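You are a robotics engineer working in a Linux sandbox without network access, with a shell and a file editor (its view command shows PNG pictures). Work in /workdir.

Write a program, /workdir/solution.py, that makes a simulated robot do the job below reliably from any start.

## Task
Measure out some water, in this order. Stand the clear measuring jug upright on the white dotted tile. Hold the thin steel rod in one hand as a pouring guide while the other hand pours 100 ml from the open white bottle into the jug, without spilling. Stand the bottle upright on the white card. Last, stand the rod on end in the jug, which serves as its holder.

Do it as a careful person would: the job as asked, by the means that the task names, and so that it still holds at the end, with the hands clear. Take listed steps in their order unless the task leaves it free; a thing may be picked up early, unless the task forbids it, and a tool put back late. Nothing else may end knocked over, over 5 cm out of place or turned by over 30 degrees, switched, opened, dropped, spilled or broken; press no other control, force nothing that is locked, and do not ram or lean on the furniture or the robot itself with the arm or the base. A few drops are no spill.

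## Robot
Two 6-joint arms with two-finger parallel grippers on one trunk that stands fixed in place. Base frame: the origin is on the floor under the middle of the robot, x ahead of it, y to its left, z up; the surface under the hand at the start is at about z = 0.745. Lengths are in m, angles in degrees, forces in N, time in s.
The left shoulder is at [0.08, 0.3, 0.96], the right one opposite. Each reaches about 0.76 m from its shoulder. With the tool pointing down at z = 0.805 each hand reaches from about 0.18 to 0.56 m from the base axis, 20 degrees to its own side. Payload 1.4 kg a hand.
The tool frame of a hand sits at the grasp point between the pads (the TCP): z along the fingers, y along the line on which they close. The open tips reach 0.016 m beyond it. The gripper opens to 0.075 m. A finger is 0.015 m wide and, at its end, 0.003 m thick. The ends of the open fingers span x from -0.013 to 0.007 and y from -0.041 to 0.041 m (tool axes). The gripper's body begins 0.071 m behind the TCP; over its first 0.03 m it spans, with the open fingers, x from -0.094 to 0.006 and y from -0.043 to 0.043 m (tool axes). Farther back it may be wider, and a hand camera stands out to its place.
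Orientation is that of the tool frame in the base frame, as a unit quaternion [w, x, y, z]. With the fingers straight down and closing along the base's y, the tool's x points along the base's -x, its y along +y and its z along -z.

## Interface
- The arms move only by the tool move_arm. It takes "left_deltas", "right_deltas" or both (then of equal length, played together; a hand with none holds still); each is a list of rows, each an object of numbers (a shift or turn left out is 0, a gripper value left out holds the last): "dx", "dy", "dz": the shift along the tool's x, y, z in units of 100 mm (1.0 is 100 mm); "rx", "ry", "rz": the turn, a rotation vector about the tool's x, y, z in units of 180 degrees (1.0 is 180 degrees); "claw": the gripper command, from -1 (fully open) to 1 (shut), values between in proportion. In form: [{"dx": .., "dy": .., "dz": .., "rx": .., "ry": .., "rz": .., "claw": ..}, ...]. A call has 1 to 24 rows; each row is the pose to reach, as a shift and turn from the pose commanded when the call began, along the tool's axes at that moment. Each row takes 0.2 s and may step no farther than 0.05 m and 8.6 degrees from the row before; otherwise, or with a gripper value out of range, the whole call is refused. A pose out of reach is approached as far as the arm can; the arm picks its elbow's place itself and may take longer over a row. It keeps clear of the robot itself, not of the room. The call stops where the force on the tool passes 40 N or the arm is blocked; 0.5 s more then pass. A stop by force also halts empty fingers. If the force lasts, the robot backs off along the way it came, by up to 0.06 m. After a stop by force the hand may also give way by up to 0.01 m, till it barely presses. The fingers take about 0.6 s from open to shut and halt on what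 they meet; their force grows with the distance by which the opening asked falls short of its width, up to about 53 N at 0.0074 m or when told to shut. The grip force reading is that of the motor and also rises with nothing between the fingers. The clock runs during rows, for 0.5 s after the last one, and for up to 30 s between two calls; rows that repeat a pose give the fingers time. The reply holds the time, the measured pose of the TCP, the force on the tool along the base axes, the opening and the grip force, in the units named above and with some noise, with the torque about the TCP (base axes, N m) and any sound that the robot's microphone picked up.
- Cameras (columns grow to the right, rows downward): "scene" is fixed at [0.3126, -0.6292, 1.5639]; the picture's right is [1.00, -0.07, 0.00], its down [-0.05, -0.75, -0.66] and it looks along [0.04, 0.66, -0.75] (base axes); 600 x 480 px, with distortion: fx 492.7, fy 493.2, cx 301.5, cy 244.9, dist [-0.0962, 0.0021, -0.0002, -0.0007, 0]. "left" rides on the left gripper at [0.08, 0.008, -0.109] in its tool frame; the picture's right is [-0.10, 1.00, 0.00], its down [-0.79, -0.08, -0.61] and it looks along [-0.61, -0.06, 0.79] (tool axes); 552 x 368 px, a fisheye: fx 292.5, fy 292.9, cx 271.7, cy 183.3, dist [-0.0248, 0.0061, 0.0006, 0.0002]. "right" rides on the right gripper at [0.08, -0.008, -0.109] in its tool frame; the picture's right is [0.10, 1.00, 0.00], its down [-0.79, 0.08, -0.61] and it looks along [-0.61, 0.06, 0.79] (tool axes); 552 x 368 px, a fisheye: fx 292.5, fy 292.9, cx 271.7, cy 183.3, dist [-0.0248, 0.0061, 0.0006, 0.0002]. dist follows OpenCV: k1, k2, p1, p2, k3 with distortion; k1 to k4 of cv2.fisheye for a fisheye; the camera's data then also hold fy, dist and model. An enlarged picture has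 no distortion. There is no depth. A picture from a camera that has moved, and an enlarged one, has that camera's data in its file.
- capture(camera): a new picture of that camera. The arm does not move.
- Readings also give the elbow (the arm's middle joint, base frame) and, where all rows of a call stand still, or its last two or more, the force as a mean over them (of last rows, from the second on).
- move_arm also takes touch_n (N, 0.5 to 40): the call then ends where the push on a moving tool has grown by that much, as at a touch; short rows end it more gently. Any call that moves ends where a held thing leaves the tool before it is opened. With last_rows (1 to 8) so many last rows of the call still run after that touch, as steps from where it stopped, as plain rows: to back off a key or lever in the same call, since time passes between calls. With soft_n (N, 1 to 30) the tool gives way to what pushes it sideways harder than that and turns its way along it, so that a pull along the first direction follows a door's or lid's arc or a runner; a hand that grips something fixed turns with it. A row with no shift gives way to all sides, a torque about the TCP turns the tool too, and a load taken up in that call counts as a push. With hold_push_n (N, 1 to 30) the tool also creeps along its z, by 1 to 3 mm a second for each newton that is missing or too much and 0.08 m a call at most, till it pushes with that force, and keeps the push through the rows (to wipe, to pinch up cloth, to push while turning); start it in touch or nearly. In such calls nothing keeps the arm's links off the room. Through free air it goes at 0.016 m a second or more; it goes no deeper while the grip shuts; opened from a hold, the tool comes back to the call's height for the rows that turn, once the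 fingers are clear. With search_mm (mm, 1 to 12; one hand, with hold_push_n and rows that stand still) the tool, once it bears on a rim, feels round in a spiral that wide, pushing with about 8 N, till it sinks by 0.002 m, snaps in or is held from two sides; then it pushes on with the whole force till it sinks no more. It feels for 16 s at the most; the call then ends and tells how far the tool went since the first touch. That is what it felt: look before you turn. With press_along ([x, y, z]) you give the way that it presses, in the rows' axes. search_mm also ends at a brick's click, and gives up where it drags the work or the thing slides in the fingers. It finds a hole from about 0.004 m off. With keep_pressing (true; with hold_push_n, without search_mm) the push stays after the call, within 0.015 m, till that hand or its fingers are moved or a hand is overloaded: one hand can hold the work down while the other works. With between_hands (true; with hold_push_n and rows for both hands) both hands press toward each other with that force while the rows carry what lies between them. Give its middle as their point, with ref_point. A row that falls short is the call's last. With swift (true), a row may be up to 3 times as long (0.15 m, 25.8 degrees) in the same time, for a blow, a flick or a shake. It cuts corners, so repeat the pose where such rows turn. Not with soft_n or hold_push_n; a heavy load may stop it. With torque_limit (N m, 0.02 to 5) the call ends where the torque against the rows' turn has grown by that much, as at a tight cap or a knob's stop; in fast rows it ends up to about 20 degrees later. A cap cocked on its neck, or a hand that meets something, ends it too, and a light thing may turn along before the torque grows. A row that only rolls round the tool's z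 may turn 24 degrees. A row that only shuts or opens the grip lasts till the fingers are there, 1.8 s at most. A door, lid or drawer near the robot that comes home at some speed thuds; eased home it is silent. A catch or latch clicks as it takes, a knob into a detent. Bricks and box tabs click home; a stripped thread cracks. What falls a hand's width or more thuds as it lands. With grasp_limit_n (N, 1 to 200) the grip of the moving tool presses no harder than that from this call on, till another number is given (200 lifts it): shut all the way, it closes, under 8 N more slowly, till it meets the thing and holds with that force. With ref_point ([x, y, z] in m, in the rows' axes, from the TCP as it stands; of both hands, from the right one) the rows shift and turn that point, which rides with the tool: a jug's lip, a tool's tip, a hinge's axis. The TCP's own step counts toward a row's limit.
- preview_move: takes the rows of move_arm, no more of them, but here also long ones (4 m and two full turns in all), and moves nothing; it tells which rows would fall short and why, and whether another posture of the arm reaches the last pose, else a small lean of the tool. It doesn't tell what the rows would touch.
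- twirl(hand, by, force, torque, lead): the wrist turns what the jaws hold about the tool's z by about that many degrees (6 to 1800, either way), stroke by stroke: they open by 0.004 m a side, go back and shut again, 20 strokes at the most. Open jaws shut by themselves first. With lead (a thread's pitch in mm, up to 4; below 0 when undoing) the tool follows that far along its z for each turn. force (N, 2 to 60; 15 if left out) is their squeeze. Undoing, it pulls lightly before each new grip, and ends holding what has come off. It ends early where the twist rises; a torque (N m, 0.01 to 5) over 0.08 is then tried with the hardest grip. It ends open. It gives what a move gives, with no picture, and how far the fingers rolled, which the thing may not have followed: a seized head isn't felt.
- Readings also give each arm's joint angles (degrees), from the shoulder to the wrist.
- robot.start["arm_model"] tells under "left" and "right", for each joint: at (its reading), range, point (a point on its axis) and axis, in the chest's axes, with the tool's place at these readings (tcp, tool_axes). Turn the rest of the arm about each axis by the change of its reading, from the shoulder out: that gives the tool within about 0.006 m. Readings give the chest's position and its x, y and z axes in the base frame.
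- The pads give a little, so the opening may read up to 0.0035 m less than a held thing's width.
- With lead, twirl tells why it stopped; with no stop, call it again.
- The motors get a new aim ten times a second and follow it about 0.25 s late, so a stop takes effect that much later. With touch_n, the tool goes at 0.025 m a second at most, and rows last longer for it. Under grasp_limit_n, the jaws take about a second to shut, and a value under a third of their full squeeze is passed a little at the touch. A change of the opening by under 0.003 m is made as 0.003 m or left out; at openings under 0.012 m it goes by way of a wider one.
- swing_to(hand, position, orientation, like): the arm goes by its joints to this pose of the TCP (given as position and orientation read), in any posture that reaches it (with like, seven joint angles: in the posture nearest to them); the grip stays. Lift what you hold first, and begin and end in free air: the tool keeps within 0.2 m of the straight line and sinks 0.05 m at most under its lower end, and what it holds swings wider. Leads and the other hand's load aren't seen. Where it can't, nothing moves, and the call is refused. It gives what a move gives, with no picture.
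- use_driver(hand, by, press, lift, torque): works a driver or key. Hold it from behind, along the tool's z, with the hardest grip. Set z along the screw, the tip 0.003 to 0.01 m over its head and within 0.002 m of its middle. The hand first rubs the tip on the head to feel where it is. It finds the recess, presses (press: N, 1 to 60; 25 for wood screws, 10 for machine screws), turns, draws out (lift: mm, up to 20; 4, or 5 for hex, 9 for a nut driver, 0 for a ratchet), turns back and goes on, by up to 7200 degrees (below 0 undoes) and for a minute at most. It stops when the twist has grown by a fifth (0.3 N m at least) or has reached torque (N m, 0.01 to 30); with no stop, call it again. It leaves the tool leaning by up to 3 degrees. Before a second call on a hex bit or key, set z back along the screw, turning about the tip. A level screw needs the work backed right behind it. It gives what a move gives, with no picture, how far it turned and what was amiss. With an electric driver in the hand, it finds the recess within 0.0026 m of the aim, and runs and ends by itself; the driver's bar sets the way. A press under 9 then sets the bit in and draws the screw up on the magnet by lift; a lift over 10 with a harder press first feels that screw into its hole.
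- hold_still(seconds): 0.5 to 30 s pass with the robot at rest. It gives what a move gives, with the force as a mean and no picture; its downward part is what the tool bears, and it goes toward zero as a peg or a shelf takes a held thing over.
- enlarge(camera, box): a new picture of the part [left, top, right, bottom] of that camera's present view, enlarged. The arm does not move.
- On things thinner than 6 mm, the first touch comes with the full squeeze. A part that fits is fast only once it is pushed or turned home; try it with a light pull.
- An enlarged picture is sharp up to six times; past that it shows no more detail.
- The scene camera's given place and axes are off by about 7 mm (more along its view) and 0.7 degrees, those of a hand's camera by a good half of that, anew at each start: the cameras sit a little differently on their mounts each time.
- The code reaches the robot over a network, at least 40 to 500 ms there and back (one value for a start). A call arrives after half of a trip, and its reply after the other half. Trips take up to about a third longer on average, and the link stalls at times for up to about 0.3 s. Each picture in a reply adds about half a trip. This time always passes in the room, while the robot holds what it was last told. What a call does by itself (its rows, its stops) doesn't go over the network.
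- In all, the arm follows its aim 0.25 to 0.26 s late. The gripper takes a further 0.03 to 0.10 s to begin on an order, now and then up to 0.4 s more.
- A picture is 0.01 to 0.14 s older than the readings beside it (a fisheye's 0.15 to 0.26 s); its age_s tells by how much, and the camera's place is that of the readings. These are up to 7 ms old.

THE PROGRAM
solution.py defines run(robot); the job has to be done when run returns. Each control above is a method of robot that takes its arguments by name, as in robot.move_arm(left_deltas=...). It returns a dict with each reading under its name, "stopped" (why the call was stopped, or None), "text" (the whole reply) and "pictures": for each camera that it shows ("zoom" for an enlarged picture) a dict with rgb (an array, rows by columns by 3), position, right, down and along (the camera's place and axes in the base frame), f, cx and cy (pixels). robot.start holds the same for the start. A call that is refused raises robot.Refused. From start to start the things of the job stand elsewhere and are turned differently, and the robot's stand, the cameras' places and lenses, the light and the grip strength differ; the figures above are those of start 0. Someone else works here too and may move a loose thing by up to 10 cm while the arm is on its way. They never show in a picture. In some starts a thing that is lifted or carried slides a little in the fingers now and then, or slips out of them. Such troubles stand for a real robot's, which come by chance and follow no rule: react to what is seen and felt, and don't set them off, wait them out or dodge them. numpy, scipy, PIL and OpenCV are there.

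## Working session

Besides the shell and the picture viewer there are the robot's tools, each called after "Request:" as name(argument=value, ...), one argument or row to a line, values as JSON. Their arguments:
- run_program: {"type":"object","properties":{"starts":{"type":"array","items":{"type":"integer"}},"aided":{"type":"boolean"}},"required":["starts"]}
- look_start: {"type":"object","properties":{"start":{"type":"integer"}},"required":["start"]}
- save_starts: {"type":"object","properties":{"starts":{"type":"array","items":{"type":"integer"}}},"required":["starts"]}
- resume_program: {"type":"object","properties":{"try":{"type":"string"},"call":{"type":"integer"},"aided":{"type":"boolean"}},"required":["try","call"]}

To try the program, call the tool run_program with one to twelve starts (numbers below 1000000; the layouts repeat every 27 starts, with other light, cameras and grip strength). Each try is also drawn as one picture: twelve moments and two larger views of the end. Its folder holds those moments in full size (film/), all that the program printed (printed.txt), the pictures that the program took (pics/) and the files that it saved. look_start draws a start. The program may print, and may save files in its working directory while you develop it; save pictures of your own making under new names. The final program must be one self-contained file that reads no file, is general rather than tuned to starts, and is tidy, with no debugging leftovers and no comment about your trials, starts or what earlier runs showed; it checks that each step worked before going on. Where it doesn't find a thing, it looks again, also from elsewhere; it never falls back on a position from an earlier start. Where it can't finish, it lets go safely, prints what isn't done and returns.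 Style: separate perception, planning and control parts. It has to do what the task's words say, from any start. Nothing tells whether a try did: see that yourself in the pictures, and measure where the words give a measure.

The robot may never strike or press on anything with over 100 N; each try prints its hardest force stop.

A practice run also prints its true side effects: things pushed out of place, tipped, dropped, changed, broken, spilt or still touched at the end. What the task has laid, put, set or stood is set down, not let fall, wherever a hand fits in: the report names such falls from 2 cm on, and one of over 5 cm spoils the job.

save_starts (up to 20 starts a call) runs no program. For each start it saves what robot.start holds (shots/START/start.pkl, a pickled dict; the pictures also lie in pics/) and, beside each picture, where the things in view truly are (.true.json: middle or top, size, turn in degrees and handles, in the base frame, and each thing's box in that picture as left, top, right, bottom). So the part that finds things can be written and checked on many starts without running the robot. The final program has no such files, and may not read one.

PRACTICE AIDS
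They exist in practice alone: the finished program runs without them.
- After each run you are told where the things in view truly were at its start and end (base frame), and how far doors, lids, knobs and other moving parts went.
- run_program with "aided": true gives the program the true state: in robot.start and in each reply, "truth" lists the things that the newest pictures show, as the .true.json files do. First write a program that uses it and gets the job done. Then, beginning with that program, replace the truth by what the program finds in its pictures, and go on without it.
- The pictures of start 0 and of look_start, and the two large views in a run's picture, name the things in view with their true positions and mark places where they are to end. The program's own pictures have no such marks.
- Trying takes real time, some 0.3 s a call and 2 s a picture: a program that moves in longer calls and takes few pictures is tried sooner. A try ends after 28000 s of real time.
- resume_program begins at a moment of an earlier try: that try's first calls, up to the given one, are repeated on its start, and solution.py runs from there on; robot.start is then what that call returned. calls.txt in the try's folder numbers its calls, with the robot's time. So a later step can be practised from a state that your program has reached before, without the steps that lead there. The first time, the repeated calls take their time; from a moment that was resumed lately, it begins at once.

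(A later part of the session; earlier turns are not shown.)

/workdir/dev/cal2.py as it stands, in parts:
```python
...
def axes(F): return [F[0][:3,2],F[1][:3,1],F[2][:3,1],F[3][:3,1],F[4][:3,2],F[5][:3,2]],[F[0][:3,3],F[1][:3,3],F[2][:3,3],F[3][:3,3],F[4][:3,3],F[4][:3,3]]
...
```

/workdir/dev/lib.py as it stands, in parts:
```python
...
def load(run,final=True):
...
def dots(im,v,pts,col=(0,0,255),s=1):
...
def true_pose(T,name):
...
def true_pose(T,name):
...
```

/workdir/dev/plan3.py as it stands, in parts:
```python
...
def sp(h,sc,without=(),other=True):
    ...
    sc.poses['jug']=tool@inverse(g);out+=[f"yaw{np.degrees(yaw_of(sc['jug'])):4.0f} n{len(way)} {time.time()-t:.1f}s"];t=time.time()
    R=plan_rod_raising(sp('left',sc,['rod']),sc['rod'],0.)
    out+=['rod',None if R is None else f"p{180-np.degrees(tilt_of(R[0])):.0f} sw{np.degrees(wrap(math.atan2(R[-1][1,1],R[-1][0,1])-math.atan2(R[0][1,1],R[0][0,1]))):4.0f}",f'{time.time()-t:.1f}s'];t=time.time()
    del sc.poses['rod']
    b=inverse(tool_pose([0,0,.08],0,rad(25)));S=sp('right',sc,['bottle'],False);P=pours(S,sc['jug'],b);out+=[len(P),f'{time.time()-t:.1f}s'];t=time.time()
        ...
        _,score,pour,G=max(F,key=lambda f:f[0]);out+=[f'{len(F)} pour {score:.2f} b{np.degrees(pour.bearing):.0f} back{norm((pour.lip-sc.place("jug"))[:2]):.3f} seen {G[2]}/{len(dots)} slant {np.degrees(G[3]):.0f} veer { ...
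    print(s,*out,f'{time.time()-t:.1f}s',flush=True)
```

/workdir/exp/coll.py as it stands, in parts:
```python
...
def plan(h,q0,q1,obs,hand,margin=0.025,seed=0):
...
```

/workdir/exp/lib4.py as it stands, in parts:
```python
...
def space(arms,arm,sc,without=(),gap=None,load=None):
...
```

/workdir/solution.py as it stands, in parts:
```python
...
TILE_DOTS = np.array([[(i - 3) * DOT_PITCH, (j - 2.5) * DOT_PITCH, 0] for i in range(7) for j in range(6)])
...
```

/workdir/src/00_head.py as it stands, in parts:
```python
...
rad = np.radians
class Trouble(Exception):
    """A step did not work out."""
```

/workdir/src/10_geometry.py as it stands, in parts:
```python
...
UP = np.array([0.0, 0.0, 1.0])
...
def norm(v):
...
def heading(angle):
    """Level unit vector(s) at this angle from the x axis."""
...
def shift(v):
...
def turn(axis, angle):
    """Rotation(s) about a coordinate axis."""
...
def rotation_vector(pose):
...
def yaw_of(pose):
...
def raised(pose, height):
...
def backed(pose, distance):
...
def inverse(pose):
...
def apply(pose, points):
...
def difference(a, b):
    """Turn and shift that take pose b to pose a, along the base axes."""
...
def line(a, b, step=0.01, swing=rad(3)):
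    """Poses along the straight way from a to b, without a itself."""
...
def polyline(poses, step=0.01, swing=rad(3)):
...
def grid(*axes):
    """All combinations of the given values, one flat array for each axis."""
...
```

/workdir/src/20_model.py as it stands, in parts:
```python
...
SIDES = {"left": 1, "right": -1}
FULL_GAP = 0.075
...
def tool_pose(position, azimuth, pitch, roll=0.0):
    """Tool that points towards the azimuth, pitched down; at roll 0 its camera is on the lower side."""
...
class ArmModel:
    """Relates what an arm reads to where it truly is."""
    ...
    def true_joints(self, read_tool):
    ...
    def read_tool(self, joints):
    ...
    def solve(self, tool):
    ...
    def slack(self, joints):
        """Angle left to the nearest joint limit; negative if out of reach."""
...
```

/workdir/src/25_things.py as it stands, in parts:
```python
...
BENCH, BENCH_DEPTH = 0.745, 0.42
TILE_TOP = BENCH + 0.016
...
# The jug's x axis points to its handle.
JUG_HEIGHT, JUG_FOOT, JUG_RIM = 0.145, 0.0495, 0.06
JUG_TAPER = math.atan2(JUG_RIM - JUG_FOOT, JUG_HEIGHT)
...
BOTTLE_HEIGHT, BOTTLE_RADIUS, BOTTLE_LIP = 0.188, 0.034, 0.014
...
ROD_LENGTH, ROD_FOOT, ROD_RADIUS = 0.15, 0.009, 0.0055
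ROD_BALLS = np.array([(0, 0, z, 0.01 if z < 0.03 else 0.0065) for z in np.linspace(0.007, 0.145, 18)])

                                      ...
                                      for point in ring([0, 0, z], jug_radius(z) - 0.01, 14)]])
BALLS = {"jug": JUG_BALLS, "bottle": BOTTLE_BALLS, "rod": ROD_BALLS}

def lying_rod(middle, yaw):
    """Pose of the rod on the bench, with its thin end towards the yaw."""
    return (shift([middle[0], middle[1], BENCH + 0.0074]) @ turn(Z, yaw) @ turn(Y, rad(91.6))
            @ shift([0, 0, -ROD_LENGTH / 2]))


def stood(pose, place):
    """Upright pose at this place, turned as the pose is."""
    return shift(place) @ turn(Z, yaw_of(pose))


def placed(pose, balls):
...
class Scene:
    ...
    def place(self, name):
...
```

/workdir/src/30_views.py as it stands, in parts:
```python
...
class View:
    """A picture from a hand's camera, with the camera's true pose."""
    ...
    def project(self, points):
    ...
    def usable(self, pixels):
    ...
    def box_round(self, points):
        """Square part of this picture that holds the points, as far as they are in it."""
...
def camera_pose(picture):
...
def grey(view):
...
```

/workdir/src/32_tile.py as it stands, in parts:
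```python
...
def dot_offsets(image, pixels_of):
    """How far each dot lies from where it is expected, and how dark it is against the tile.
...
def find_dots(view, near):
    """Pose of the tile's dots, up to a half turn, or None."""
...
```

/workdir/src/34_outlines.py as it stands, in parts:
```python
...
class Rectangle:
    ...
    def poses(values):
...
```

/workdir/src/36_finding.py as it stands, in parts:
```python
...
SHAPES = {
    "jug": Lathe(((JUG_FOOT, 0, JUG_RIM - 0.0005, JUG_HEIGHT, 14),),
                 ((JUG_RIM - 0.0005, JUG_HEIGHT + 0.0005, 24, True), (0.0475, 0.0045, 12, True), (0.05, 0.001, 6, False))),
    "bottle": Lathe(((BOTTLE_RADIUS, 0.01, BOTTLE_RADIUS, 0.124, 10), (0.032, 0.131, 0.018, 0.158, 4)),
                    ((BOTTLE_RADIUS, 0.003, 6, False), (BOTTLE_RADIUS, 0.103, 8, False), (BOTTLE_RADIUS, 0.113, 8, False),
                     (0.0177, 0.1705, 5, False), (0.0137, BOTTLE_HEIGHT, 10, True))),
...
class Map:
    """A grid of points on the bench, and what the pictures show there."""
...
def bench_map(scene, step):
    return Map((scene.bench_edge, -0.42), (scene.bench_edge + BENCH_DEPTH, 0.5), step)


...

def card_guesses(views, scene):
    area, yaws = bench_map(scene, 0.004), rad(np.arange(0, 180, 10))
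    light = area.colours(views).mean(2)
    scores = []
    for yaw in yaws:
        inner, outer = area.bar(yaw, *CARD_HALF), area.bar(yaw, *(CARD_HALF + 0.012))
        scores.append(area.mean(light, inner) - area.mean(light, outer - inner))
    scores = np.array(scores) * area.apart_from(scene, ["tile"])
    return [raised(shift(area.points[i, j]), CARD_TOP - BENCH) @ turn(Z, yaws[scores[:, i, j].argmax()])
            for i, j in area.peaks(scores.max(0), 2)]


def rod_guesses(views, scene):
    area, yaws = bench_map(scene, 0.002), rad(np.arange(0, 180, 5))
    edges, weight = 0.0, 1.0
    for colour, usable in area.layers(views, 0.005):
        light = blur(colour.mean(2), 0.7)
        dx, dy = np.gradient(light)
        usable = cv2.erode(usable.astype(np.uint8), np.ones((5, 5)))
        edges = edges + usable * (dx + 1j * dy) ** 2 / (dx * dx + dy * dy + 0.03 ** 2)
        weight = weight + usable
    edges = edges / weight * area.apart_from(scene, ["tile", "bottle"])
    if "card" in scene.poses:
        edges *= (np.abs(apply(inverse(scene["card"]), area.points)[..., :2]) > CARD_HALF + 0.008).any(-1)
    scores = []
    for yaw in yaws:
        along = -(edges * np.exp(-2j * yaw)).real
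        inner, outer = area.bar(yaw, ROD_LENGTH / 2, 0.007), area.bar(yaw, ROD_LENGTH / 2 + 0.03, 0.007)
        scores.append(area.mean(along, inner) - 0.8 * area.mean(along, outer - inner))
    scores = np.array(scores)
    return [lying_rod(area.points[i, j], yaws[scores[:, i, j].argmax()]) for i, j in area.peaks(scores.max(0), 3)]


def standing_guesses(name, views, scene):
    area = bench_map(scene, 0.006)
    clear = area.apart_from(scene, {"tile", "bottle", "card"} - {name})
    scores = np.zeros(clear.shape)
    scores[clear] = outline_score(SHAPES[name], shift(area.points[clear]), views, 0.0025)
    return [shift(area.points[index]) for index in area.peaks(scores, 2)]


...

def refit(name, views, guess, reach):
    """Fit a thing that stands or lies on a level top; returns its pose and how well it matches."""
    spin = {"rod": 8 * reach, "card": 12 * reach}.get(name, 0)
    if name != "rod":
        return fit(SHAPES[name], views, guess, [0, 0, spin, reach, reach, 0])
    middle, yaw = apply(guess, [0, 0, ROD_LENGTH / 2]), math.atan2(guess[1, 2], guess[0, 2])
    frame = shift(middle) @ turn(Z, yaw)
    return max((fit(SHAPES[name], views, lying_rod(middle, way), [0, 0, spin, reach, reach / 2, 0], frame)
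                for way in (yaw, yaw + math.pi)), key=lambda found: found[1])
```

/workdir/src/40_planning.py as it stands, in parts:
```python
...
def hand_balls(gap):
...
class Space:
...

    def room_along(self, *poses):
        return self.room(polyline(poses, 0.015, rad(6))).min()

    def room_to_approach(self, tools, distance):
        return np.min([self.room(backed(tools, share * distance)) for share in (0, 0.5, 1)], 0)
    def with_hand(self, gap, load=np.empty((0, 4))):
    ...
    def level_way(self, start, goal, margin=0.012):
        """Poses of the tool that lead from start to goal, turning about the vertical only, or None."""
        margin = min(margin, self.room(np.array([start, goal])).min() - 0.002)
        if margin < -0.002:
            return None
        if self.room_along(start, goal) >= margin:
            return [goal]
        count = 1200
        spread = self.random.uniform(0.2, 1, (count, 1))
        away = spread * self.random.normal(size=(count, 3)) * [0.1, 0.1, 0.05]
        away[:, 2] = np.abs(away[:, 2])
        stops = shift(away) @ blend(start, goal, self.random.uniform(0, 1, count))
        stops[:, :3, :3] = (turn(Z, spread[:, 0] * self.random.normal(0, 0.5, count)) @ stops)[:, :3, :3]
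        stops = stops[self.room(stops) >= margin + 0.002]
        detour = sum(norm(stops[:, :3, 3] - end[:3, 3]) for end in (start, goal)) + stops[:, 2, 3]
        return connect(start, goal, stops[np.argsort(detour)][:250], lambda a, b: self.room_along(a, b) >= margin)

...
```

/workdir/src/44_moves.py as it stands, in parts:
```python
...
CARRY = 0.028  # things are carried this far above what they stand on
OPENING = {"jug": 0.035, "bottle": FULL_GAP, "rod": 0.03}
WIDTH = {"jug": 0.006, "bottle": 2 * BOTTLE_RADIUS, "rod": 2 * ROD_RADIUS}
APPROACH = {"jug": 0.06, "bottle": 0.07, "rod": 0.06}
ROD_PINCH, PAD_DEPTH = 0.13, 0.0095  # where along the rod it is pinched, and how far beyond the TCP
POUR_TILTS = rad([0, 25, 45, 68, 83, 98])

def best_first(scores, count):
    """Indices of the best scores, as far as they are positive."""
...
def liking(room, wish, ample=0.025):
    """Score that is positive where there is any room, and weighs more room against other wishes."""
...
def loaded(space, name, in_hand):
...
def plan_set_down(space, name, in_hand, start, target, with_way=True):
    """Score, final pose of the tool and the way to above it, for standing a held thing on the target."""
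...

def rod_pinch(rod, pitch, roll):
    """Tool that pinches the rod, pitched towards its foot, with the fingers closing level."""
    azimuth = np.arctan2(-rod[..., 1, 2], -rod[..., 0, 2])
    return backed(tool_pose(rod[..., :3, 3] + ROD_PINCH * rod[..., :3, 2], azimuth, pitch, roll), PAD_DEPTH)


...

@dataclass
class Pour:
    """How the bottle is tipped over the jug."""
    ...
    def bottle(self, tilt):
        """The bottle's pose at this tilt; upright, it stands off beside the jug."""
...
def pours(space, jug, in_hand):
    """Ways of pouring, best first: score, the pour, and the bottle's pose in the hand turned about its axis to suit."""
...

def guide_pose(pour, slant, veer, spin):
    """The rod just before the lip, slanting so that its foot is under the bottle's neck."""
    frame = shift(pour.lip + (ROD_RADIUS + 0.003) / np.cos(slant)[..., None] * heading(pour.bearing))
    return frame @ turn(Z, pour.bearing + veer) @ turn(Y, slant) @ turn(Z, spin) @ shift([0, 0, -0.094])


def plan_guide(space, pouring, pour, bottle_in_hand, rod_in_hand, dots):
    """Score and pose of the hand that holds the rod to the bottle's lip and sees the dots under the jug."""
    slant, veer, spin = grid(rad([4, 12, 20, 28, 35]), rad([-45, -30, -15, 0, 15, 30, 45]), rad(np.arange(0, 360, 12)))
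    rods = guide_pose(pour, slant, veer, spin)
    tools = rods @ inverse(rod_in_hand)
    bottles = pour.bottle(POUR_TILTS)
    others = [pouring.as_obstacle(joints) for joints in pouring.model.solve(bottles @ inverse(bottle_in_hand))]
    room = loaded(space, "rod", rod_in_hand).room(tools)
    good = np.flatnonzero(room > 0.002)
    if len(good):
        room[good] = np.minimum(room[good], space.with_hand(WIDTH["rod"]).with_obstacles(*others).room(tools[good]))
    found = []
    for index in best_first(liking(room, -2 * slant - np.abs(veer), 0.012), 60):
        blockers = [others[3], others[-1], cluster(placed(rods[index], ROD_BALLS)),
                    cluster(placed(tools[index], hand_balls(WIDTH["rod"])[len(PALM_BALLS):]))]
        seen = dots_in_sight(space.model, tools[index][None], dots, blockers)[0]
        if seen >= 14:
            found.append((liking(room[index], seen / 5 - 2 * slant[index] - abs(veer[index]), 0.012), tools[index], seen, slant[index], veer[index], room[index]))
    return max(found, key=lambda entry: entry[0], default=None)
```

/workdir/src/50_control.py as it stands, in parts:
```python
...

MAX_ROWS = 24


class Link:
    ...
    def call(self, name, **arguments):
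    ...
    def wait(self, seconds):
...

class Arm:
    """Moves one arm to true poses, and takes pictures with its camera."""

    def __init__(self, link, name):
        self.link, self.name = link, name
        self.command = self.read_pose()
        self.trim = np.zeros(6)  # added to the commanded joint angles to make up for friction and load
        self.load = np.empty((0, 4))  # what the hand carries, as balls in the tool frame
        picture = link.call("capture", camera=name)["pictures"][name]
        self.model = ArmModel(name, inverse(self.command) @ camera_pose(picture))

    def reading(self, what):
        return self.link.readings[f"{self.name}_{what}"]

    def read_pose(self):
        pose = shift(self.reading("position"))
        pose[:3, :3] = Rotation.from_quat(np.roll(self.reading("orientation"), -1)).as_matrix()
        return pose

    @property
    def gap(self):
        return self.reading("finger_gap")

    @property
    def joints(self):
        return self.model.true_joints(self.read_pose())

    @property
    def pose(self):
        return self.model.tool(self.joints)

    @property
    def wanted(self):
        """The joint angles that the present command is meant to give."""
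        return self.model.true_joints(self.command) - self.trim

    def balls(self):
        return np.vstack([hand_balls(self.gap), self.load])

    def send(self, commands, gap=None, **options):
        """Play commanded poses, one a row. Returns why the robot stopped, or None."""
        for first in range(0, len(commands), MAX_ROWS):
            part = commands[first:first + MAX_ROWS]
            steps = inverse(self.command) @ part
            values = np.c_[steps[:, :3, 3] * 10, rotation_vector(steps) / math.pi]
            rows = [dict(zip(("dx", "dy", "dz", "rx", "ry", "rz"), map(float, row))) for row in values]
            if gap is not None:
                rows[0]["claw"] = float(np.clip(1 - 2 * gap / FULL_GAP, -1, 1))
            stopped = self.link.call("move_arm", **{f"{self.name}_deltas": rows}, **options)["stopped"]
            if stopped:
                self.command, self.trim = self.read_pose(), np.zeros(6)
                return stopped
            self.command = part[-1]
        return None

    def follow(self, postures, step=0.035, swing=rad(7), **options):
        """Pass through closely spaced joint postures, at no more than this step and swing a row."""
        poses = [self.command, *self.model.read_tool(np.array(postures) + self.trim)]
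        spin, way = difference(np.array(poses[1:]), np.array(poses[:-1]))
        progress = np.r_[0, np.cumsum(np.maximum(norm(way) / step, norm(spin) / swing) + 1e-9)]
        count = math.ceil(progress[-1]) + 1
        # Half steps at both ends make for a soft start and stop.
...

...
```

```bash
cd /workdir && python3 - <<'E'
p='src/40_planning.py';s=open(p).read()
a,b=s.index("        margin = min(margin, self.room(np.array([start, goal]))"),s.index("        count = 1200")
s=s[:a]+'''        ends = self.room(np.array([start, goal])) - 0.002

        def free(a, b):
            tools = line(a, b, 0.015, rad(6))
            allowed = [end + 0.1 * norm(tools[:, :3, 3] - at[:3, 3]) for end, at in zip(ends, (start, goal))]
            return (self.room(tools) >= np.minimum(margin, np.minimum(*allowed))).all()

        if ends.min() < -0.02:
            return None
        if free(start, goal):
            return [goal]
'''+s[b:]
s=s.replace("lambda a, b: self.room_along(a, b) >= margin)","free)")
s=s.replace('''    def room_along(self, *poses):
        return self.room(polyline(poses, 0.015, rad(6))).min()

''','')
open(p,'w').write(s)

p='src/44_moves.py';s=open(p).read()
a,b=s.index("def rod_pinch("),s.index("@dataclass\nclass Pour")
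s=s[:a]+'''def rod_pinch(rods, pitch, roll):
    """Tool that pinches the rod, pitched towards its foot, with the fingers closing level."""
    azimuth = np.arctan2(-rods[..., 1, 2], -rods[..., 0, 2])
    return backed(tool_pose(rods[..., :3, 3] + ROD_PINCH * rods[..., :3, 2], azimuth, pitch, roll), PAD_DEPTH)


def rod_raising(rods, pitch, roll, count):
    """Poses of the tool that swing a loosely pinched rod into line with the fingers.

    The rod's foot stays on the bench while its other end is lifted and the hand then tips over.
    """
    top, stage = rad(42), np.linspace(0, 2, count)
    rises, pitches = np.interp(stage, [0, 1], [0, top]), np.interp(stage, [0, 1, 2], [pitch, math.pi / 2, top])
    lifted = rods[..., None, :, :] @ shift([ROD_FOOT, 0, 0]) @ turn(Y, -rises) @ shift([-ROD_FOOT, 0, 0])
    return rod_pinch(lifted, pitches, roll)


def room_to_pinch(space, tools):
    """The room for pinching the lying rod, for which the fingertips go down to the bench."""
    above = space.with_hand(OPENING["rod"]).room_to_approach(raised(tools, 0.014), APPROACH["rod"])
    return np.minimum(above, 0.2 * space.model.slack(space.model.solve(tools)))


def room_to_raise(space, rods, pitch, roll):
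    tools = rod_raising(rods, pitch, roll, 7)
    after = np.concatenate([tools[..., 1:, :, :], raised(tools[..., -1:, :, :], CARRY)], -3)
    return np.minimum(room_to_pinch(space, tools[..., 0, :, :]), space.with_hand(WIDTH["rod"]).room(after).min(-1))


ROD_GRASPS = list(zip(*grid(rad([90, 78, 102]), (0, math.pi))))


def plan_rod_raising(space, rod):
    """Poses of the tool from the pinch to the raised rod, or None if there is no room for that where it lies."""
    scores = np.array([liking(room_to_raise(space, rod, pitch, roll) - 0.003, -8 * abs(pitch - math.pi / 2), 0.008)
                       for pitch, roll in ROD_GRASPS])
    return rod_raising(rod, *ROD_GRASPS[scores.argmax()], 25) if scores.max() > 0 else None


def plan_rod_shift(space, scene):
    """Pinch on the rod, and the way to a place on the bench where there is room to raise it; or None."""
    rod = scene["rod"]
    x, y, yaw = grid(scene.bench_edge + np.arange(0.08, 0.32, 0.04), np.arange(0.05, 0.42, 0.04), rad(np.arange(0, 360, 20)))
    places = lying_rod(np.c_[x, y], yaw)
    room = np.maximum(*(room_to_raise(space, places, math.pi / 2, roll) for roll in (0, math.pi)))
    ends = places[:, None] @ np.array([(0, 0, 0, 1), (0, 0, ROD_LENGTH, 1)])[:, :, None]
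    room = np.where(ends[:, :, 0, 0].min(1) > scene.bench_edge + 0.05, room, 0)
    for pitch, roll in ROD_GRASPS + [(rad(66), 0), (rad(114), math.pi)]:
        pinch, tools = rod_pinch(rod, pitch, roll), rod_pinch(places, pitch, roll)
        if room_to_pinch(space, pinch) < 0.003:
            continue
        carrying = loaded(space, "rod", inverse(pinch) @ rod)
        spin, way = difference(tools, pinch)
        fits = np.min([room, room_to_pinch(space, tools), carrying.room(raised(tools, 0.012))], 0)
        for index in best_first(liking(fits - 0.006, -norm(spin) - 8 * norm(way), 0.004), 10):
            way = carrying.level_way(raised(pinch, CARRY), raised(tools[index], CARRY))
            if way:
                return pinch, tools[index], way
    return None


def plan_rod_rest(space, jug, in_hand):
    """Pose of the tool that stands the rod in the jug, leaning a little towards the wall close by; or None."""
    lean, bearing, out, spin = grid(rad([9, 14, 20]), rad(np.arange(0, 360, 20)), np.arange(-0.012, 0.03, 0.006), rad(np.arange(0, 360, 20)))
    rods = (shift(jug[:3, 3] + JUG_FLOOR * UP) @ turn(Z, bearing) @ shift(np.c_[out + ROD_FOOT, 0 * out, 0 * out])
            @ turn(Y, lean) @ shift([-ROD_FOOT, 0, 0]) @ turn(Z, spin))
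    tools = rods @ inverse(in_hand)
    room = np.minimum(space.with_hand(0.024).room_to_approach(tools, 0.05),
                      loaded(space, "rod", in_hand).room(raised(tools, JUG_HEIGHT + 0.015)))
    scores = liking(room, 150 * (out + ROD_LENGTH * np.sin(lean)) - 40 * lean, 0.007)
    return (tools[scores.argmax()],lean[scores.argmax()],out[scores.argmax()],room[scores.argmax()]) if scores.max() > 0 else None


'''+s[b:]
s=s.replace('''def guide_pose(pour, slant, veer, spin):
    """The rod just before the lip, slanting so that its foot is under the bottle's neck."""
    frame = shift(pour.lip + (ROD_RADIUS + 0.003) / np.cos(slant)[..., None] * heading(pour.bearing))
    return frame @ turn(Z, pour.bearing + veer) @ turn(Y, slant) @ turn(Z, spin) @ shift([0, 0, -0.094])
''','''def guide_pose(pour, slant, veer, spin, below):
    """The rod just before the lip, with so much of it below, slanting so that the water falls onto it."""
    frame = shift(pour.lip + (ROD_RADIUS + 0.003) / np.cos(slant)[..., None] * heading(pour.bearing))
    return frame @ turn(Z, pour.bearing + veer) @ turn(Y, slant) @ turn(Z, spin) @ shift(np.outer(-below, UP))
''')
s=s.replace('''    slant, veer, spin = grid(rad([4, 12, 20, 28, 35]), rad([-45, -30, -15, 0, 15, 30, 45]), rad(np.arange(0, 360, 12)))
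    rods = guide_pose(pour, slant, veer, spin)
''','''    slant, veer, spin, below = grid(rad([10, 18, 26, 34]), rad([-36, -18, 0, 18, 36]), rad(np.arange(0, 360, 15)), (0.084, 0.096))
    rods = guide_pose(pour, slant, veer, spin, below)
''')
s=s.replace("liking(room, -2 * slant - np.abs(veer), 0.012), 60)","liking(room, -8 * slant - np.abs(veer), 0.007), 40)")
s=s.replace("seen / 5 - 2 * slant[index] - abs(veer[index]), 0.012)","seen / 5 - 8 * slant[index] - abs(veer[index]), 0.007)")
s=s.replace("    good = np.flatnonzero(room > 0.002)\n","    good = np.flatnonzero(room > 0.002)\n")
open(p,'w').write(s)
p='src/25_things.py';s=open(p).read()
s=s.replace('''    return (shift([middle[0], middle[1], BENCH + 0.0074]) @ turn(Z, yaw) @ turn(Y, rad(91.6))
            @ shift([0, 0, -ROD_LENGTH / 2]))''','''    pose = turn(Z, yaw) @ shift([0, 0, BENCH + 0.0074]) @ turn(Y, rad(91.6)) @ shift([0, 0, -ROD_LENGTH / 2])
    pose[..., :2, 3] += np.asarray(middle)[..., :2]
    return pose''')
s=s.replace("JUG_HEIGHT, JUG_FOOT, JUG_RIM = 0.145, 0.0495, 0.06","JUG_HEIGHT, JUG_FLOOR, JUG_FOOT, JUG_RIM = 0.145, 0.003, 0.0495, 0.06")
open(p,'w').write(s)

p='dev/plan3.py';s=open(p).read()
a,b=s.index("    R=plan_rod_raising"),s.index("    del sc.poses['rod']")
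s=s[:a]+'''    S=sp('left',sc,['rod']);R=plan_rod_raising(S,sc['rod'])
    if R is None:
        Q=plan_rod_shift(S,sc);out+=['shift',None if Q is None else f"{norm(difference(Q[0],Q[1])[1]):.2f} {np.degrees(norm(difference(Q[0],Q[1])[0])):.0f}"]
    out+=[f'{time.time()-t:.1f}s'];t=time.time()
'''+s[b:]
s=s.replace("    print(s,*out","    Q=plan_rod_rest(sp('left',sc),sc['jug'],rod);out+=['rest',None if Q is None else f'{np.degrees(Q[1]):.0f} {Q[2]:.3f} {Q[3]:.3f}']\n    print(s,*out").replace("P[:12]","P[::2]")
open(p,'w').write(s)
E
cd dev && python3 plan3.py
```

```text
0 l4.0 r3.7 yaw 158 n1 7.1s 0.0s 36 0.2s 8 pour 1.88 b130 back0.003 seen 32/32 slant 34 veer 0 room 0.008 rest 14 0.024 0.003 1.9s
1 l4.1 r3.9 yaw 150 n1 0.4s shift None 0.8s 35 0.2s 11 pour 1.87 b120 back0.012 seen 32/32 slant 34 veer -18 room 0.007 rest 14 0.024 0.003 2.8s
2 l3.9 r0.0 yaw 172 n1 0.1s 0.0s 53 0.2s 15 pour 1.88 b130 back0.003 seen 32/32 slant 34 veer 0 room 0.008 rest 20 0.012 0.004 2.0s
3 l4.1 r4.0 yaw 120 n1 0.6s shift 0.10 24 1.2s 33 0.2s 10 pour 1.88 b150 back0.003 seen 32/32 slant 34 veer 0 room 0.008 rest 14 0.024 0.003 2.8s
4 l3.9 r4.0 yaw 150 n1 0.3s shift 0.03 30 1.0s 30 0.1s 11 pour 1.88 b110 back0.003 seen 32/32 slant 34 veer -18 room 0.007 rest 14 0.024 0.003 2.3s
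5 l4.0 r4.0 yaw  30 n1 0.2s shift 0.07 60 1.0s 51 0.2s 16 pour 1.88 b150 back0.003 seen 32/32 slant 34 veer 0 room 0.008 rest 14 0.024 0.003 3.1s
6 l4.0 r4.0 yaw 172 n1 0.2s 0.0s 57 0.2s 12 pour 1.88 b140 back0.003 seen 32/32 slant 34 veer 0 room 0.008 rest 20 0.012 0.004 1.1s
7 l4.0 r4.1 yaw 142 n1 0.1s shift 0.04 37 1.2s 36 0.2s 5 pour 1.75 b120 back0.003 seen 32/32 slant 34 veer 0 room 0.008 rest 20 0.012 0.004 1.3s
8 l4.1 r0.0 yaw 165 n1 0.1s 0.0s 52 0.2s 13 pour 1.88 b110 back0.003 seen 32/32 slant 34 veer 0 room 0.008 rest None 1.0s
9 l3.9 r3.9 yaw 172 n1 0.2s shift 0.01 5 1.2s 53 0.2s 15 pour 1.88 b140 back0.003 seen 32/32 slant 34 veer 0 room 0.008 rest 14 0.024 0.003 3.6s
10 l4.1 r0.0 yaw  15 n1 0.1s shift 0.07 76 0.9s 52 0.2s 13 pour 1.88 b130 back0.003 seen 32/32 slant 34 veer 0 room 0.008 rest 14 0.024 0.003 2.9s
11 l4.1 r0.0 yaw 172 n1 0.1s shift 0.07 6 0.8s 57 0.2s 12 pour 1.88 b140 back0.003 seen 32/32 slant 34 veer 0 room 0.008 rest 20 0.012 0.004 1.8s
12 l4.1 r4.1 yaw 105 n1 0.2s shift 0.07 0 1.4s 43 0.2s 14 pour 1.88 b140 back0.003 seen 32/32 slant 34 veer 0 room 0.008 rest 14 0.024 0.003 2.6s
13 l4.1 r4.1 yaw  98 n1 0.3s shift 0.06 1 1.3s 43 0.2s 11 pour 1.88 b130 back0.003 seen 32/32 slant 34 veer 0 room 0.008 rest 20 0.012 0.004 1.4s
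14 l4.1 r4.1 yaw  98 n2 2.0s shift 0.05 1 1.4s 42 0.2s 14 pour 1.88 b140 back0.003 seen 32/32 slant 34 veer 0 room 0.008 rest 14 0.006 0.007 4.1s
15 l3.9 r3.8 yaw 172 n1 0.2s shift None 1.0s 48 0.2s 10 pour 1.75 b150 back0.003 seen 32/32 slant 34 veer 0 room 0.008 rest 14 -0.006 0.007 2.9s
16 l4.1 r4.1 yaw   7 n1 0.5s shift 0.07 5 1.6s 44 0.2s 11 pour 1.88 b120 back0.003 seen 32/32 slant 34 veer 0 room 0.008 rest 14 0.024 0.003 2.5s
17 l4.1 r4.1 yaw 165 n1 0.2s 0.0s 53 0.2s 10 pour 1.88 b130 back0.003 seen 32/32 slant 34 veer 0 room 0.008 rest 20 0.012 0.004 1.1s
18 l3.9 r3.8 yaw   0 n1 0.1s shift 0.03 72 1.1s 48 0.2s 6 pour 1.77 b130 back0.003 seen 32/32 slant 34 veer 0 room 0.010 rest 14 0.024 0.003 1.5s
19 l4.0 r4.1 yaw  68 n1 0.2s 0.0s 53 0.2s 17 pour 1.88 b130 back0.003 seen 32/32 slant 34 veer 0 room 0.008 rest 14 0.006 0.006 4.8s
20 l3.9 r3.8 yaw 165 n1 0.1s shift 0.08 14 1.2s 42 0.2s 8 pour 1.73 b130 back0.012 seen 31/32 slant 34 veer 0 room 0.008 rest 14 -0.006 0.007 2.6s
21 l4.0 r3.9 yaw   7 n1 0.2s 0.0s 57 0.2s 4 pour 1.73 b130 back0.012 seen 32/32 slant 34 veer 0 room 0.009 rest None 0.4s
22 l4.1 r4.1 yaw   7 n1 0.4s shift 0.02 9 1.4s 41 0.2s 7 pour 1.73 b130 back0.012 seen 32/32 slant 34 veer 0 room 0.008 rest 14 0.024 0.003 2.8s
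23 l3.9 r4.1 yaw  60 n1 0.2s 0.0s 50 0.2s 15 pour 1.88 b140 back0.003 seen 32/32 slant 34 veer 0 room 0.008 rest 14 0.024 0.003 4.0s
24 l4.1 r4.1 yaw  22 n1 0.3s shift 0.10 45 1.0s 53 0.2s 14 pour 1.88 b120 back0.003 seen 32/32 slant 34 veer 0 room 0.008 rest 14 0.024 0.003 3.4s
25 l4.0 r3.8 yaw 158 n1 0.2s shift 0.10 1 1.5s 39 0.2s 7 pour 1.87 b130 back0.012 seen 32/32 slant 34 veer 0 room 0.008 rest 14 0.006 0.007 3.1s
26 l4.1 r4.0 yaw 172 n1 0.2s 0.0s 55 0.2s 14 pour 1.88 b130 back0.003 seen 32/32 slant 34 veer 0 room 0.008 rest 20 0.012 0.004 1.8s
```

```bash
cd /workdir/dev && cat > w1.py <<'E'
from lib import *
V=load('008')
for v in V[39:58]: print(v.index,v.model.name,((v.eye-V[40].eye)*1e3).round(3),np.degrees(difference(v.pose,V[40].pose)[0]).round(4))
for s in range(100,106):
    M=pickle.load(open(f'../runs/012_start{s}/moves.pkl','rb'))
    for h in SIDES:
        L=[np.where(np.abs(m['cmd'][-1]-m['cmd'][-3])>.01,(m['cmd'][-1]-m['q'])*np.sign(m['cmd'][-1]-m['cmd'][-3]),np.nan) for m in M if m['hand']==h and len(m['cmd'])>3]
        print(s,h,np.degrees(np.nanmedian(L,0)).round(2))
E
python3 w1.py 2>&1 | grep -v Warn
```

```text
39 left [-0.004  0.001  0.092] [0.0208 0.0135 0.0091]
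40 left [0. 0. 0.] [-0.  0. -0.]
41 left [ 0.102 -0.1   -0.001] [-0.0044 -0.0041 -0.0109]
42 left [ 0.103 -0.2   -0.008] [-0.0061 -0.0063 -0.0145]
43 left [ 0.204 -0.199 -0.006] [-0.0096 -0.0051 -0.0173]
44 left [ 0.205 -0.299 -0.012] [-0.0116 -0.0052 -0.0227]
45 left [ 0.306 -0.299 -0.107] [-0.0156 -0.0081 -0.0281]
46 left [ 0.307 -0.299 -0.103] [-0.0213 -0.0054 -0.0342]
47 left [ 0.308 -0.399 -0.113] [-0.0222 -0.0057 -0.0341]
48 left [ 0.409 -0.398 -0.109] [-0.0282 -0.0029 -0.0384]
49 left [ 0.41  -0.399 -0.206] [-0.0302  0.0004 -0.0431]
50 left [ 0.411 -0.498 -0.218] [-0.0304  0.0038 -0.0407]
51 left [ 0.512 -0.498 -0.213] [-0.0371  0.004  -0.0464]
52 left [ 0.512 -0.497 -0.215] [-0.0381  0.0091 -0.0436]
53 left [ 0.513 -0.498 -0.312] [-0.04    0.0124 -0.0483]
54 left [ 0.512 -0.298 -0.396] [-0.0356  0.0154 -0.0439]
55 left [ 0.512 -0.397 -0.407] [-0.0366  0.0172 -0.042 ]
56 left [ 0.513 -0.398 -0.504] [-0.0399  0.0242 -0.0465]
57 left [ 0.514 -0.398 -0.505] [-0.0436  0.0273 -0.0461]
100 left [0.28 0.63 0.61 0.44 0.37 0.31]
100 right [0.2  0.44 0.46 0.32 0.48 0.45]
101 left [0.19 0.31 0.45 0.27 0.34 0.26]
101 right [0.13 0.47 0.37 0.32 0.37 0.24]
102 left [0.21 0.76 0.54 0.38 0.41 0.29]
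102 right [0.32 0.42 0.26 0.13 0.44 0.4 ]
103 left [ 0.14  0.27  0.26 -0.05  0.32  0.3 ]
103 right [0.19 0.47 0.43 0.34 0.36 0.33]
104 left [0.23 0.52 0.49 0.34 0.29 0.32]
104 right [0.17 0.28 0.39 0.41 0.31 0.36]
105 left [0.24 0.58 0.65 0.42 0.41 0.27]
105 right [0.33 0.54 0.35 0.37 0.52 0.26]
```

```bash
cd /workdir && python3 - <<'E'
p='src/50_control.py';s=open(p).read()
a=s.index("class Arm:")
s=s[:a].replace("MAX_ROWS = 24\n","MAX_ROWS = 24\nJOINT_LAG = rad([0.16, 0.36, 0.34, 0.25, 0.28, 0.22])  # how far friction makes a moving joint trail\n")+'''class Arm:
    """Moves one arm to true poses, and takes pictures with its camera."""

    def __init__(self, link, name):
        self.link, self.name = link, name
        picture = link.call("capture", camera=name)["pictures"][name]
        self.model = ArmModel(name, inverse(self.read_pose()) @ camera_pose(picture))
        self.held, self.in_hand = None, None  # what the hand holds, and that thing's pose in the tool frame
        self.start_afresh()

    def start_afresh(self):
        self.command = self.read_pose()
        self.trim = np.zeros(6)  # added to the joint angles to work off what friction and load leave
        self.drift = np.zeros(6)  # the way in which each joint last moved, from -1 to 1

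    def reading(self, what):
        return self.link.readings[f"{self.name}_{what}"]

    def read_pose(self):
        pose = shift(self.reading("position"))
        pose[:3, :3] = Rotation.from_quat(np.roll(self.reading("orientation"), -1)).as_matrix()
        return pose

    @property
    def gap(self):
        return self.reading("finger_gap")

    @property
    def joints(self):
        return self.model.true_joints(self.read_pose())

    @property
    def pose(self):
        return self.model.tool(self.joints)

    @property
    def wanted(self):
        """The joint angles that the present command is meant to give."""
        return self.model.true_joints(self.command) - self.trim - self.drift * JOINT_LAG

    def balls(self):
        load = [placed(self.in_hand, BALLS[self.held])] if self.held else []
        return np.vstack([hand_balls(self.gap), *load])

    def send(self, commands, gap=None, **options):
        """Play commanded poses, one a row."""
        for first in range(0, len(commands), MAX_ROWS):
            part = commands[first:first + MAX_ROWS]
            steps = inverse(self.command) @ part
            values = np.c_[steps[:, :3, 3] * 10, rotation_vector(steps) / math.pi]
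            rows = [dict(zip(("dx", "dy", "dz", "rx", "ry", "rz"), map(float, row))) for row in values]
            if gap is not None:
                rows[0]["claw"] = float(np.clip(1 - 2 * gap / FULL_GAP, -1, 1))
            stopped = self.link.call("move_arm", **{f"{self.name}_deltas": rows}, **options)["stopped"]
            if stopped:
                self.link.wait(0.5)
                self.start_afresh()
                raise Trouble(f"the {self.name} arm was stopped: {stopped}")
            self.command = part[-1]

    def follow(self, postures, step, swing, trim=None):
        """Pass through closely spaced joint postures, at no more than this step and swing a row."""
        trim = self.trim if trim is None else trim
        aims = np.vstack([self.wanted + self.trim, postures + trim])
        tools = self.model.tool(aims)
        spin, way = difference(tools[1:], tools[:-1])
        effort = np.max([norm(way) / step, norm(spin) / swing, np.abs(np.diff(aims, axis=0)).max(1) / rad(9)], 0)
        progress = np.r_[0, np.cumsum(effort + 1e-9)]
        count = math.ceil(progress[-1])
        # Half steps at both ends make for a soft start and stop, and a last row of rest for sharp pictures.
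        marks = np.r_[0, (np.arange(count) + 0.5) / count, 1, 1] * progress[-1]
        aims = np.stack([np.interp(marks, progress, angles) for angles in aims.T], 1)
        drifts = [self.drift]
        for move in np.diff(aims, axis=0):
            drifts.append(np.clip(drifts[-1] + move / rad(0.12), -1, 1))
        self.send(self.model.read_tool(aims + np.array(drifts) * JOINT_LAG)[1:])
        self.trim, self.drift = trim, drifts[-1]

    def travel(self, route):
        """Go through free air by way of these joint postures."""
        corners = [self.wanted, *route]
        postures = np.vstack([np.linspace(a, b, int(np.abs(b - a).max() / 0.02) + 2)[1:]
                              for a, b in zip(corners, corners[1:])])
        self.follow(postures, 0.034, rad(6.2), np.zeros(6))

    def glide(self, *poses, step=0.02, swing=rad(5)):
        """Take the tool along straight lines through these true poses."""
        postures = self.model.solve(polyline([self.model.tool(self.wanted), *poses]))
        if not np.isfinite(postures).all():
            raise Trouble(f"a pose is out of the {self.name} arm's reach")
        self.follow(postures, step, swing)

    def settle(self, tolerance=0.0012, tries=4):
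        """Work off the lag that friction and load leave."""
        wanted = self.wanted
        for _ in range(tries):
            spin, way = difference(self.model.tool(wanted), self.pose)
            if norm(way) < tolerance and norm(spin) < 8 * tolerance:
                return
            self.follow(wanted[None], 0.01, rad(3), np.clip(self.trim + 0.8 * (wanted - self.joints), -0.05, 0.05))

    def grip(self, gap, force=200):
        self.send(np.array([self.command] * 3), gap, grasp_limit_n=force)

    def look(self):
        for _ in range(3):
            picture = self.link.call("capture", camera=self.name)["pictures"][self.name]
            view = View(picture, self.model, self.gap)
            if norm(view.read_tool[:3, 3] - self.reading("position")) < 0.0005:
                break
            self.link.wait(0.5)
        return view

    def zoom(self, wide, points):
        picture = self.link.call("enlarge", camera=self.name, box=wide.box_round(points))["pictures"]["zoom"]
        return View(picture, self.model, self.gap)


'''
open(p,'w').write(s)

p='src/36_finding.py';s=open(p).read()
a=s.index("def refit(")
s=s[:a]+'''def refit(name, views, guess, reach):
    """Fit a thing that stands or lies on a level top; returns its pose and how well it matches."""
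    if name != "rod":
        return fit(SHAPES[name], views, guess, [0, 0, 12 * reach * (name == "card"), reach, reach, 0])
    middle, yaw = middle_of(name, guess), math.atan2(guess[1, 2], guess[0, 2])
    frame = shift(middle) @ turn(Z, yaw)
    return max((fit(SHAPES[name], views, lying_rod(middle, way), [0, 0, 8 * reach, 1.5 * reach, reach / 2, 0], frame)
                for way in (yaw, yaw + math.pi)), key=lambda found: found[1])


def find(name, views, scene, near=None):
    """The best match for a thing on the whole bench, or round a place: its pose and how well it matches."""
    step = {"rod": 0.002, "card": 0.004}.get(name, 0.006)
    area = bench_map(scene, step)
    if near is not None:
        reach = 0.13 if name in ("jug", "bottle") else 0.22
        area = Map(np.maximum(near - reach, area.points[0, 0]), np.minimum(near + reach, area.points[-1, -1]), step)
    guesses = {"rod": rod_guesses, "card": card_guesses}.get(name, standing_guesses)(name, area, views, scene)
    return max((refit(name, views[::1 + len(views) // 12], guess, 0.01) for guess in guesses), key=lambda found: found[1])


# How far a held thing may have turned and shifted in the fingers, along the tool's axes.
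PLAY_IN_HAND = {"jug": [0.1, 0.12, 0.1, 0.008, 0.003, 0.008], "bottle": [0.03, 0.1, 0.03, 0.008, 0.002, 0.008],
                "rod": [0.03, 0.35, 0, 0.003, 0.002, 0.008]}


def find_in_hand(name, views, tool, guess):
    """Pose of a held thing in the tool frame, and how well it matches."""
    pose, match = fit(SHAPES[name], views, tool @ guess, PLAY_IN_HAND[name], tool @ shift([0, 0, PAD_DEPTH * (name == "rod")]))
    return inverse(tool) @ pose, match


'''
s=s.replace('''def card_guesses(views, scene):
    area, yaws = bench_map(scene, 0.004), rad(np.arange(0, 180, 10))
''','''def card_guesses(name, area, views, scene):
    yaws = rad(np.arange(0, 180, 10))
''').replace('''def rod_guesses(views, scene):
    area, yaws = bench_map(scene, 0.002), rad(np.arange(0, 180, 5))
''','''def rod_guesses(name, area, views, scene):
    yaws = rad(np.arange(0, 180, 5))
''').replace('''def standing_guesses(name, views, scene):
    area = bench_map(scene, 0.006)
''','''def standing_guesses(name, area, views, scene):
''').replace("Map((scene.bench_edge, -0.42), (scene.bench_edge + BENCH_DEPTH, 0.5), step)","Map((scene.bench_edge, -0.42), (scene.bench_edge + BENCH_DEPTH + 0.02, 0.55), step)")
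open(p,'w').write(s)

p='src/25_things.py';s=open(p).read()
s=s.replace('''def stood(pose, place):
    """Upright pose at this place, turned as the pose is."""
    return shift(place) @ turn(Z, yaw_of(pose))
''','''def middle_of(name, pose):
    return apply(pose, HEIGHTS.get(name, 0) / 2 * UP)
''')
s=s.replace('''BALLS = {"jug"''','''HEIGHTS = {"jug": JUG_HEIGHT, "bottle": BOTTLE_HEIGHT, "rod": ROD_LENGTH}
BALLS = {"jug"''')
s=s.replace("ROD_BALLS = ","ROD_PINCH, PAD_DEPTH = 0.13, 0.0095  # where along it the rod is pinched, and how far beyond the TCP\nROD_BALLS = ")
open(p,'w').write(s)
p='src/44_moves.py';s=open(p).read()
s=s.replace("ROD_PINCH, PAD_DEPTH = 0.13, 0.0095  # where along the rod it is pinched, and how far beyond the TCP\n","")
s=s.replace("rad([9, 14, 20]), rad(np.arange(0, 360, 20)), np.arange(-0.012, 0.03, 0.006)","rad([9, 14, 20, 26]), rad(np.arange(0, 360, 20)), np.arange(-0.024, 0.03, 0.006)")
s=s.replace("(tools[scores.argmax()],lean[scores.argmax()],out[scores.argmax()],room[scores.argmax()])","tools[scores.argmax()]")
s=s.replace(", tools[index], seen, slant[index], veer[index], room[index]))",", tools[index]))")
s+='''

def plan_pour(guiding, pouring, jug, bottle_in_hand, rod_in_hand, dots):
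    """The pour, the bottle's pose in the hand turned to suit it, and the pose of the hand with the rod; or None."""
    plans = []
    for score, pour, turned in pours(pouring, jug, bottle_in_hand)[:40]:
        guide = plan_guide(guiding, loaded(pouring, "bottle", turned), pour, turned, rod_in_hand, dots)
        if guide:
            plans.append((score + guide[0], pour, turned, guide[1]))
        if len(plans) >= 8:
            break
    return max(plans, key=lambda plan: plan[0])[1:] if plans else None


def plan_bottle_grasp(space, bottle, jug, card):
    """Pose of the tool for a grasp that will also do for pouring and for standing the bottle on the card; or None."""
    yaws, plans = rad(np.arange(-180, 180, 5)), []
    for rank, (pitch, height, roll) in enumerate(BOTTLE_GRASPS):
        grasp = tool_pose(height * UP, 0, rad(pitch), rad(roll))
        tools = shift(bottle[:3, 3]) @ turn(Z, yaws) @ grasp
        room = space.with_hand(FULL_GAP).room_to_approach(tools, APPROACH["bottle"])
        joints = np.nan_to_num(space.model.solve(tools))
        scores = liking(room, -np.abs(joints[:, 4]) - 0.7 * rank, 0.015)
        if scores.max() > 0:
            tool = tools[scores.argmax()]
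            can_pour = jug is None or len(pours(space, jug, inverse(grasp))) >= 6
            can_put = plan_set_down(space, "bottle", inverse(grasp), raised(tool, CARRY), card, False)
            plans.append((scores.max() + 4 * can_pour + (can_put[0] if can_put else -1), tool))
    return max(plans, key=lambda plan: plan[0])[1] if plans else None
'''
s=s.replace("POUR_TILTS =","""# Grasps of the bottle, the handiest first: pitch, height, roll.
BOTTLE_GRASPS = ((25, 0.08, 0), (20, 0.085, 0), (30, 0.09, 0), (15, 0.09, 0), (40, 0.085, 0), (25, 0.085, 180), (35, 0.08, 180))
POUR_TILTS =""")
open(p,'w').write(s)
E
cat > src/38_water.py <<'E'
# ======================================================================================
# Perception: the water
# ======================================================================================

WATER_INDEX = 1.333


def jug_volume(depth):
    """Millilitres that the jug holds at this depth."""
    return 1e6 * math.pi * depth * (0.0474 + 0.0355 * depth) ** 2


def seen_through_water(points, eye, depth):
    """Where on their own level the points seem to lie when a sheet of water covers them."""
    out, height = points[..., :2] - eye[:2], eye[2] - points[..., 2:]
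    slope = norm(out)[..., None] / height
    for _ in range(3):
        stretch = height / (height - depth + depth / np.sqrt(WATER_INDEX ** 2 + (WATER_INDEX ** 2 - 1) * slope ** 2))
        slope = stretch * norm(out)[..., None] / height
    return np.concatenate([eye[:2] + stretch * out, points[..., 2:]], -1)


class WaterGauge:
    """Tells the water's depth from how it magnifies the tile's dots for a camera that keeps its place."""

    def __init__(self, view, dots, jug, depth):
        self.dots, self.depth, self.bias = dots, depth, np.zeros_like(TILE_DOTS)
        for _ in range(3):
            offsets, contrast = self.offsets(view, depth)
            self.bias = self.bias + offsets
        places = apply(dots, TILE_DOTS)
        entry = places + (view.eye - places) * 0.02 / (view.eye[2] - TILE_TOP)
        under_water = np.maximum(norm((places - jug[:3, 3])[:, :2]), norm((entry - jug[:3, 3])[:, :2])) < 0.0425
        self.usable = under_water & (contrast > 0.1) & (norm(offsets) < 0.0001) & view.usable(view.project(places))

    def expected(self, view, points, depth):
        return seen_through_water(apply(self.dots, points), view.eye, depth)

    def offsets(self, view, depth):
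        return dot_offsets(grey(view), lambda points: view.project(self.expected(view, points + self.bias[:, None], depth)))

    def measure(self, view):
        """The depth, and how far the dots stray from it, which tells of ripples; None if they do not show."""
        depth, slide = self.depth, np.zeros(3)
        for _ in range(4):
            offsets, contrast = self.offsets(view, depth)
            good = self.usable & (contrast > 0.1)
            if good.sum() < 8:
                return None
            per_depth = (self.expected(view, TILE_DOTS, depth + 0.001) - self.expected(view, TILE_DOTS, depth)) / 0.001
            causes = np.stack([per_depth @ self.dots[:3, :3], np.cross(UP, TILE_DOTS), *np.eye(3)[:2, None] + 0 * TILE_DOTS], -1)
            weight = np.ones(good.sum())
            for _ in range(5):
                rows = np.vstack([(causes[good] * weight[:, None, None]).reshape(-1, 4), 0.1 * np.eye(4)[2:]])
                values = np.linalg.lstsq(rows, np.r_[(offsets[good] * weight[:, None]).ravel(), 0, 0], rcond=None)[0]
                stray = norm(offsets[good] - causes[good] @ values)
                weight = 1 / np.hypot(1, stray / (1.5 * np.median(stray) + 1e-6))
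            depth = float(np.clip(depth + values[0], -0.003, 0.05))
        return depth, np.median(stray), values, good.sum()


E
cat > dev/w2.py <<'E'
from lib import *
V=load('008');T=V[40].truth
for k in V[::-1]: T={**(k.truth or {}),**T}
J=true_pose(V[41].truth,'jug');D=find_dots(V[41],true_pose(T,'tile')[:3,3]);print(D)
E
cd dev; python3 w2.py
```

```text
[[ 0.265   0.9643  0.0024  0.3073]
 [-0.9643  0.265  -0.0004 -0.07  ]
 [-0.001  -0.0023  1.      0.7592]
 [ 0.      0.      0.      1.    ]]
```

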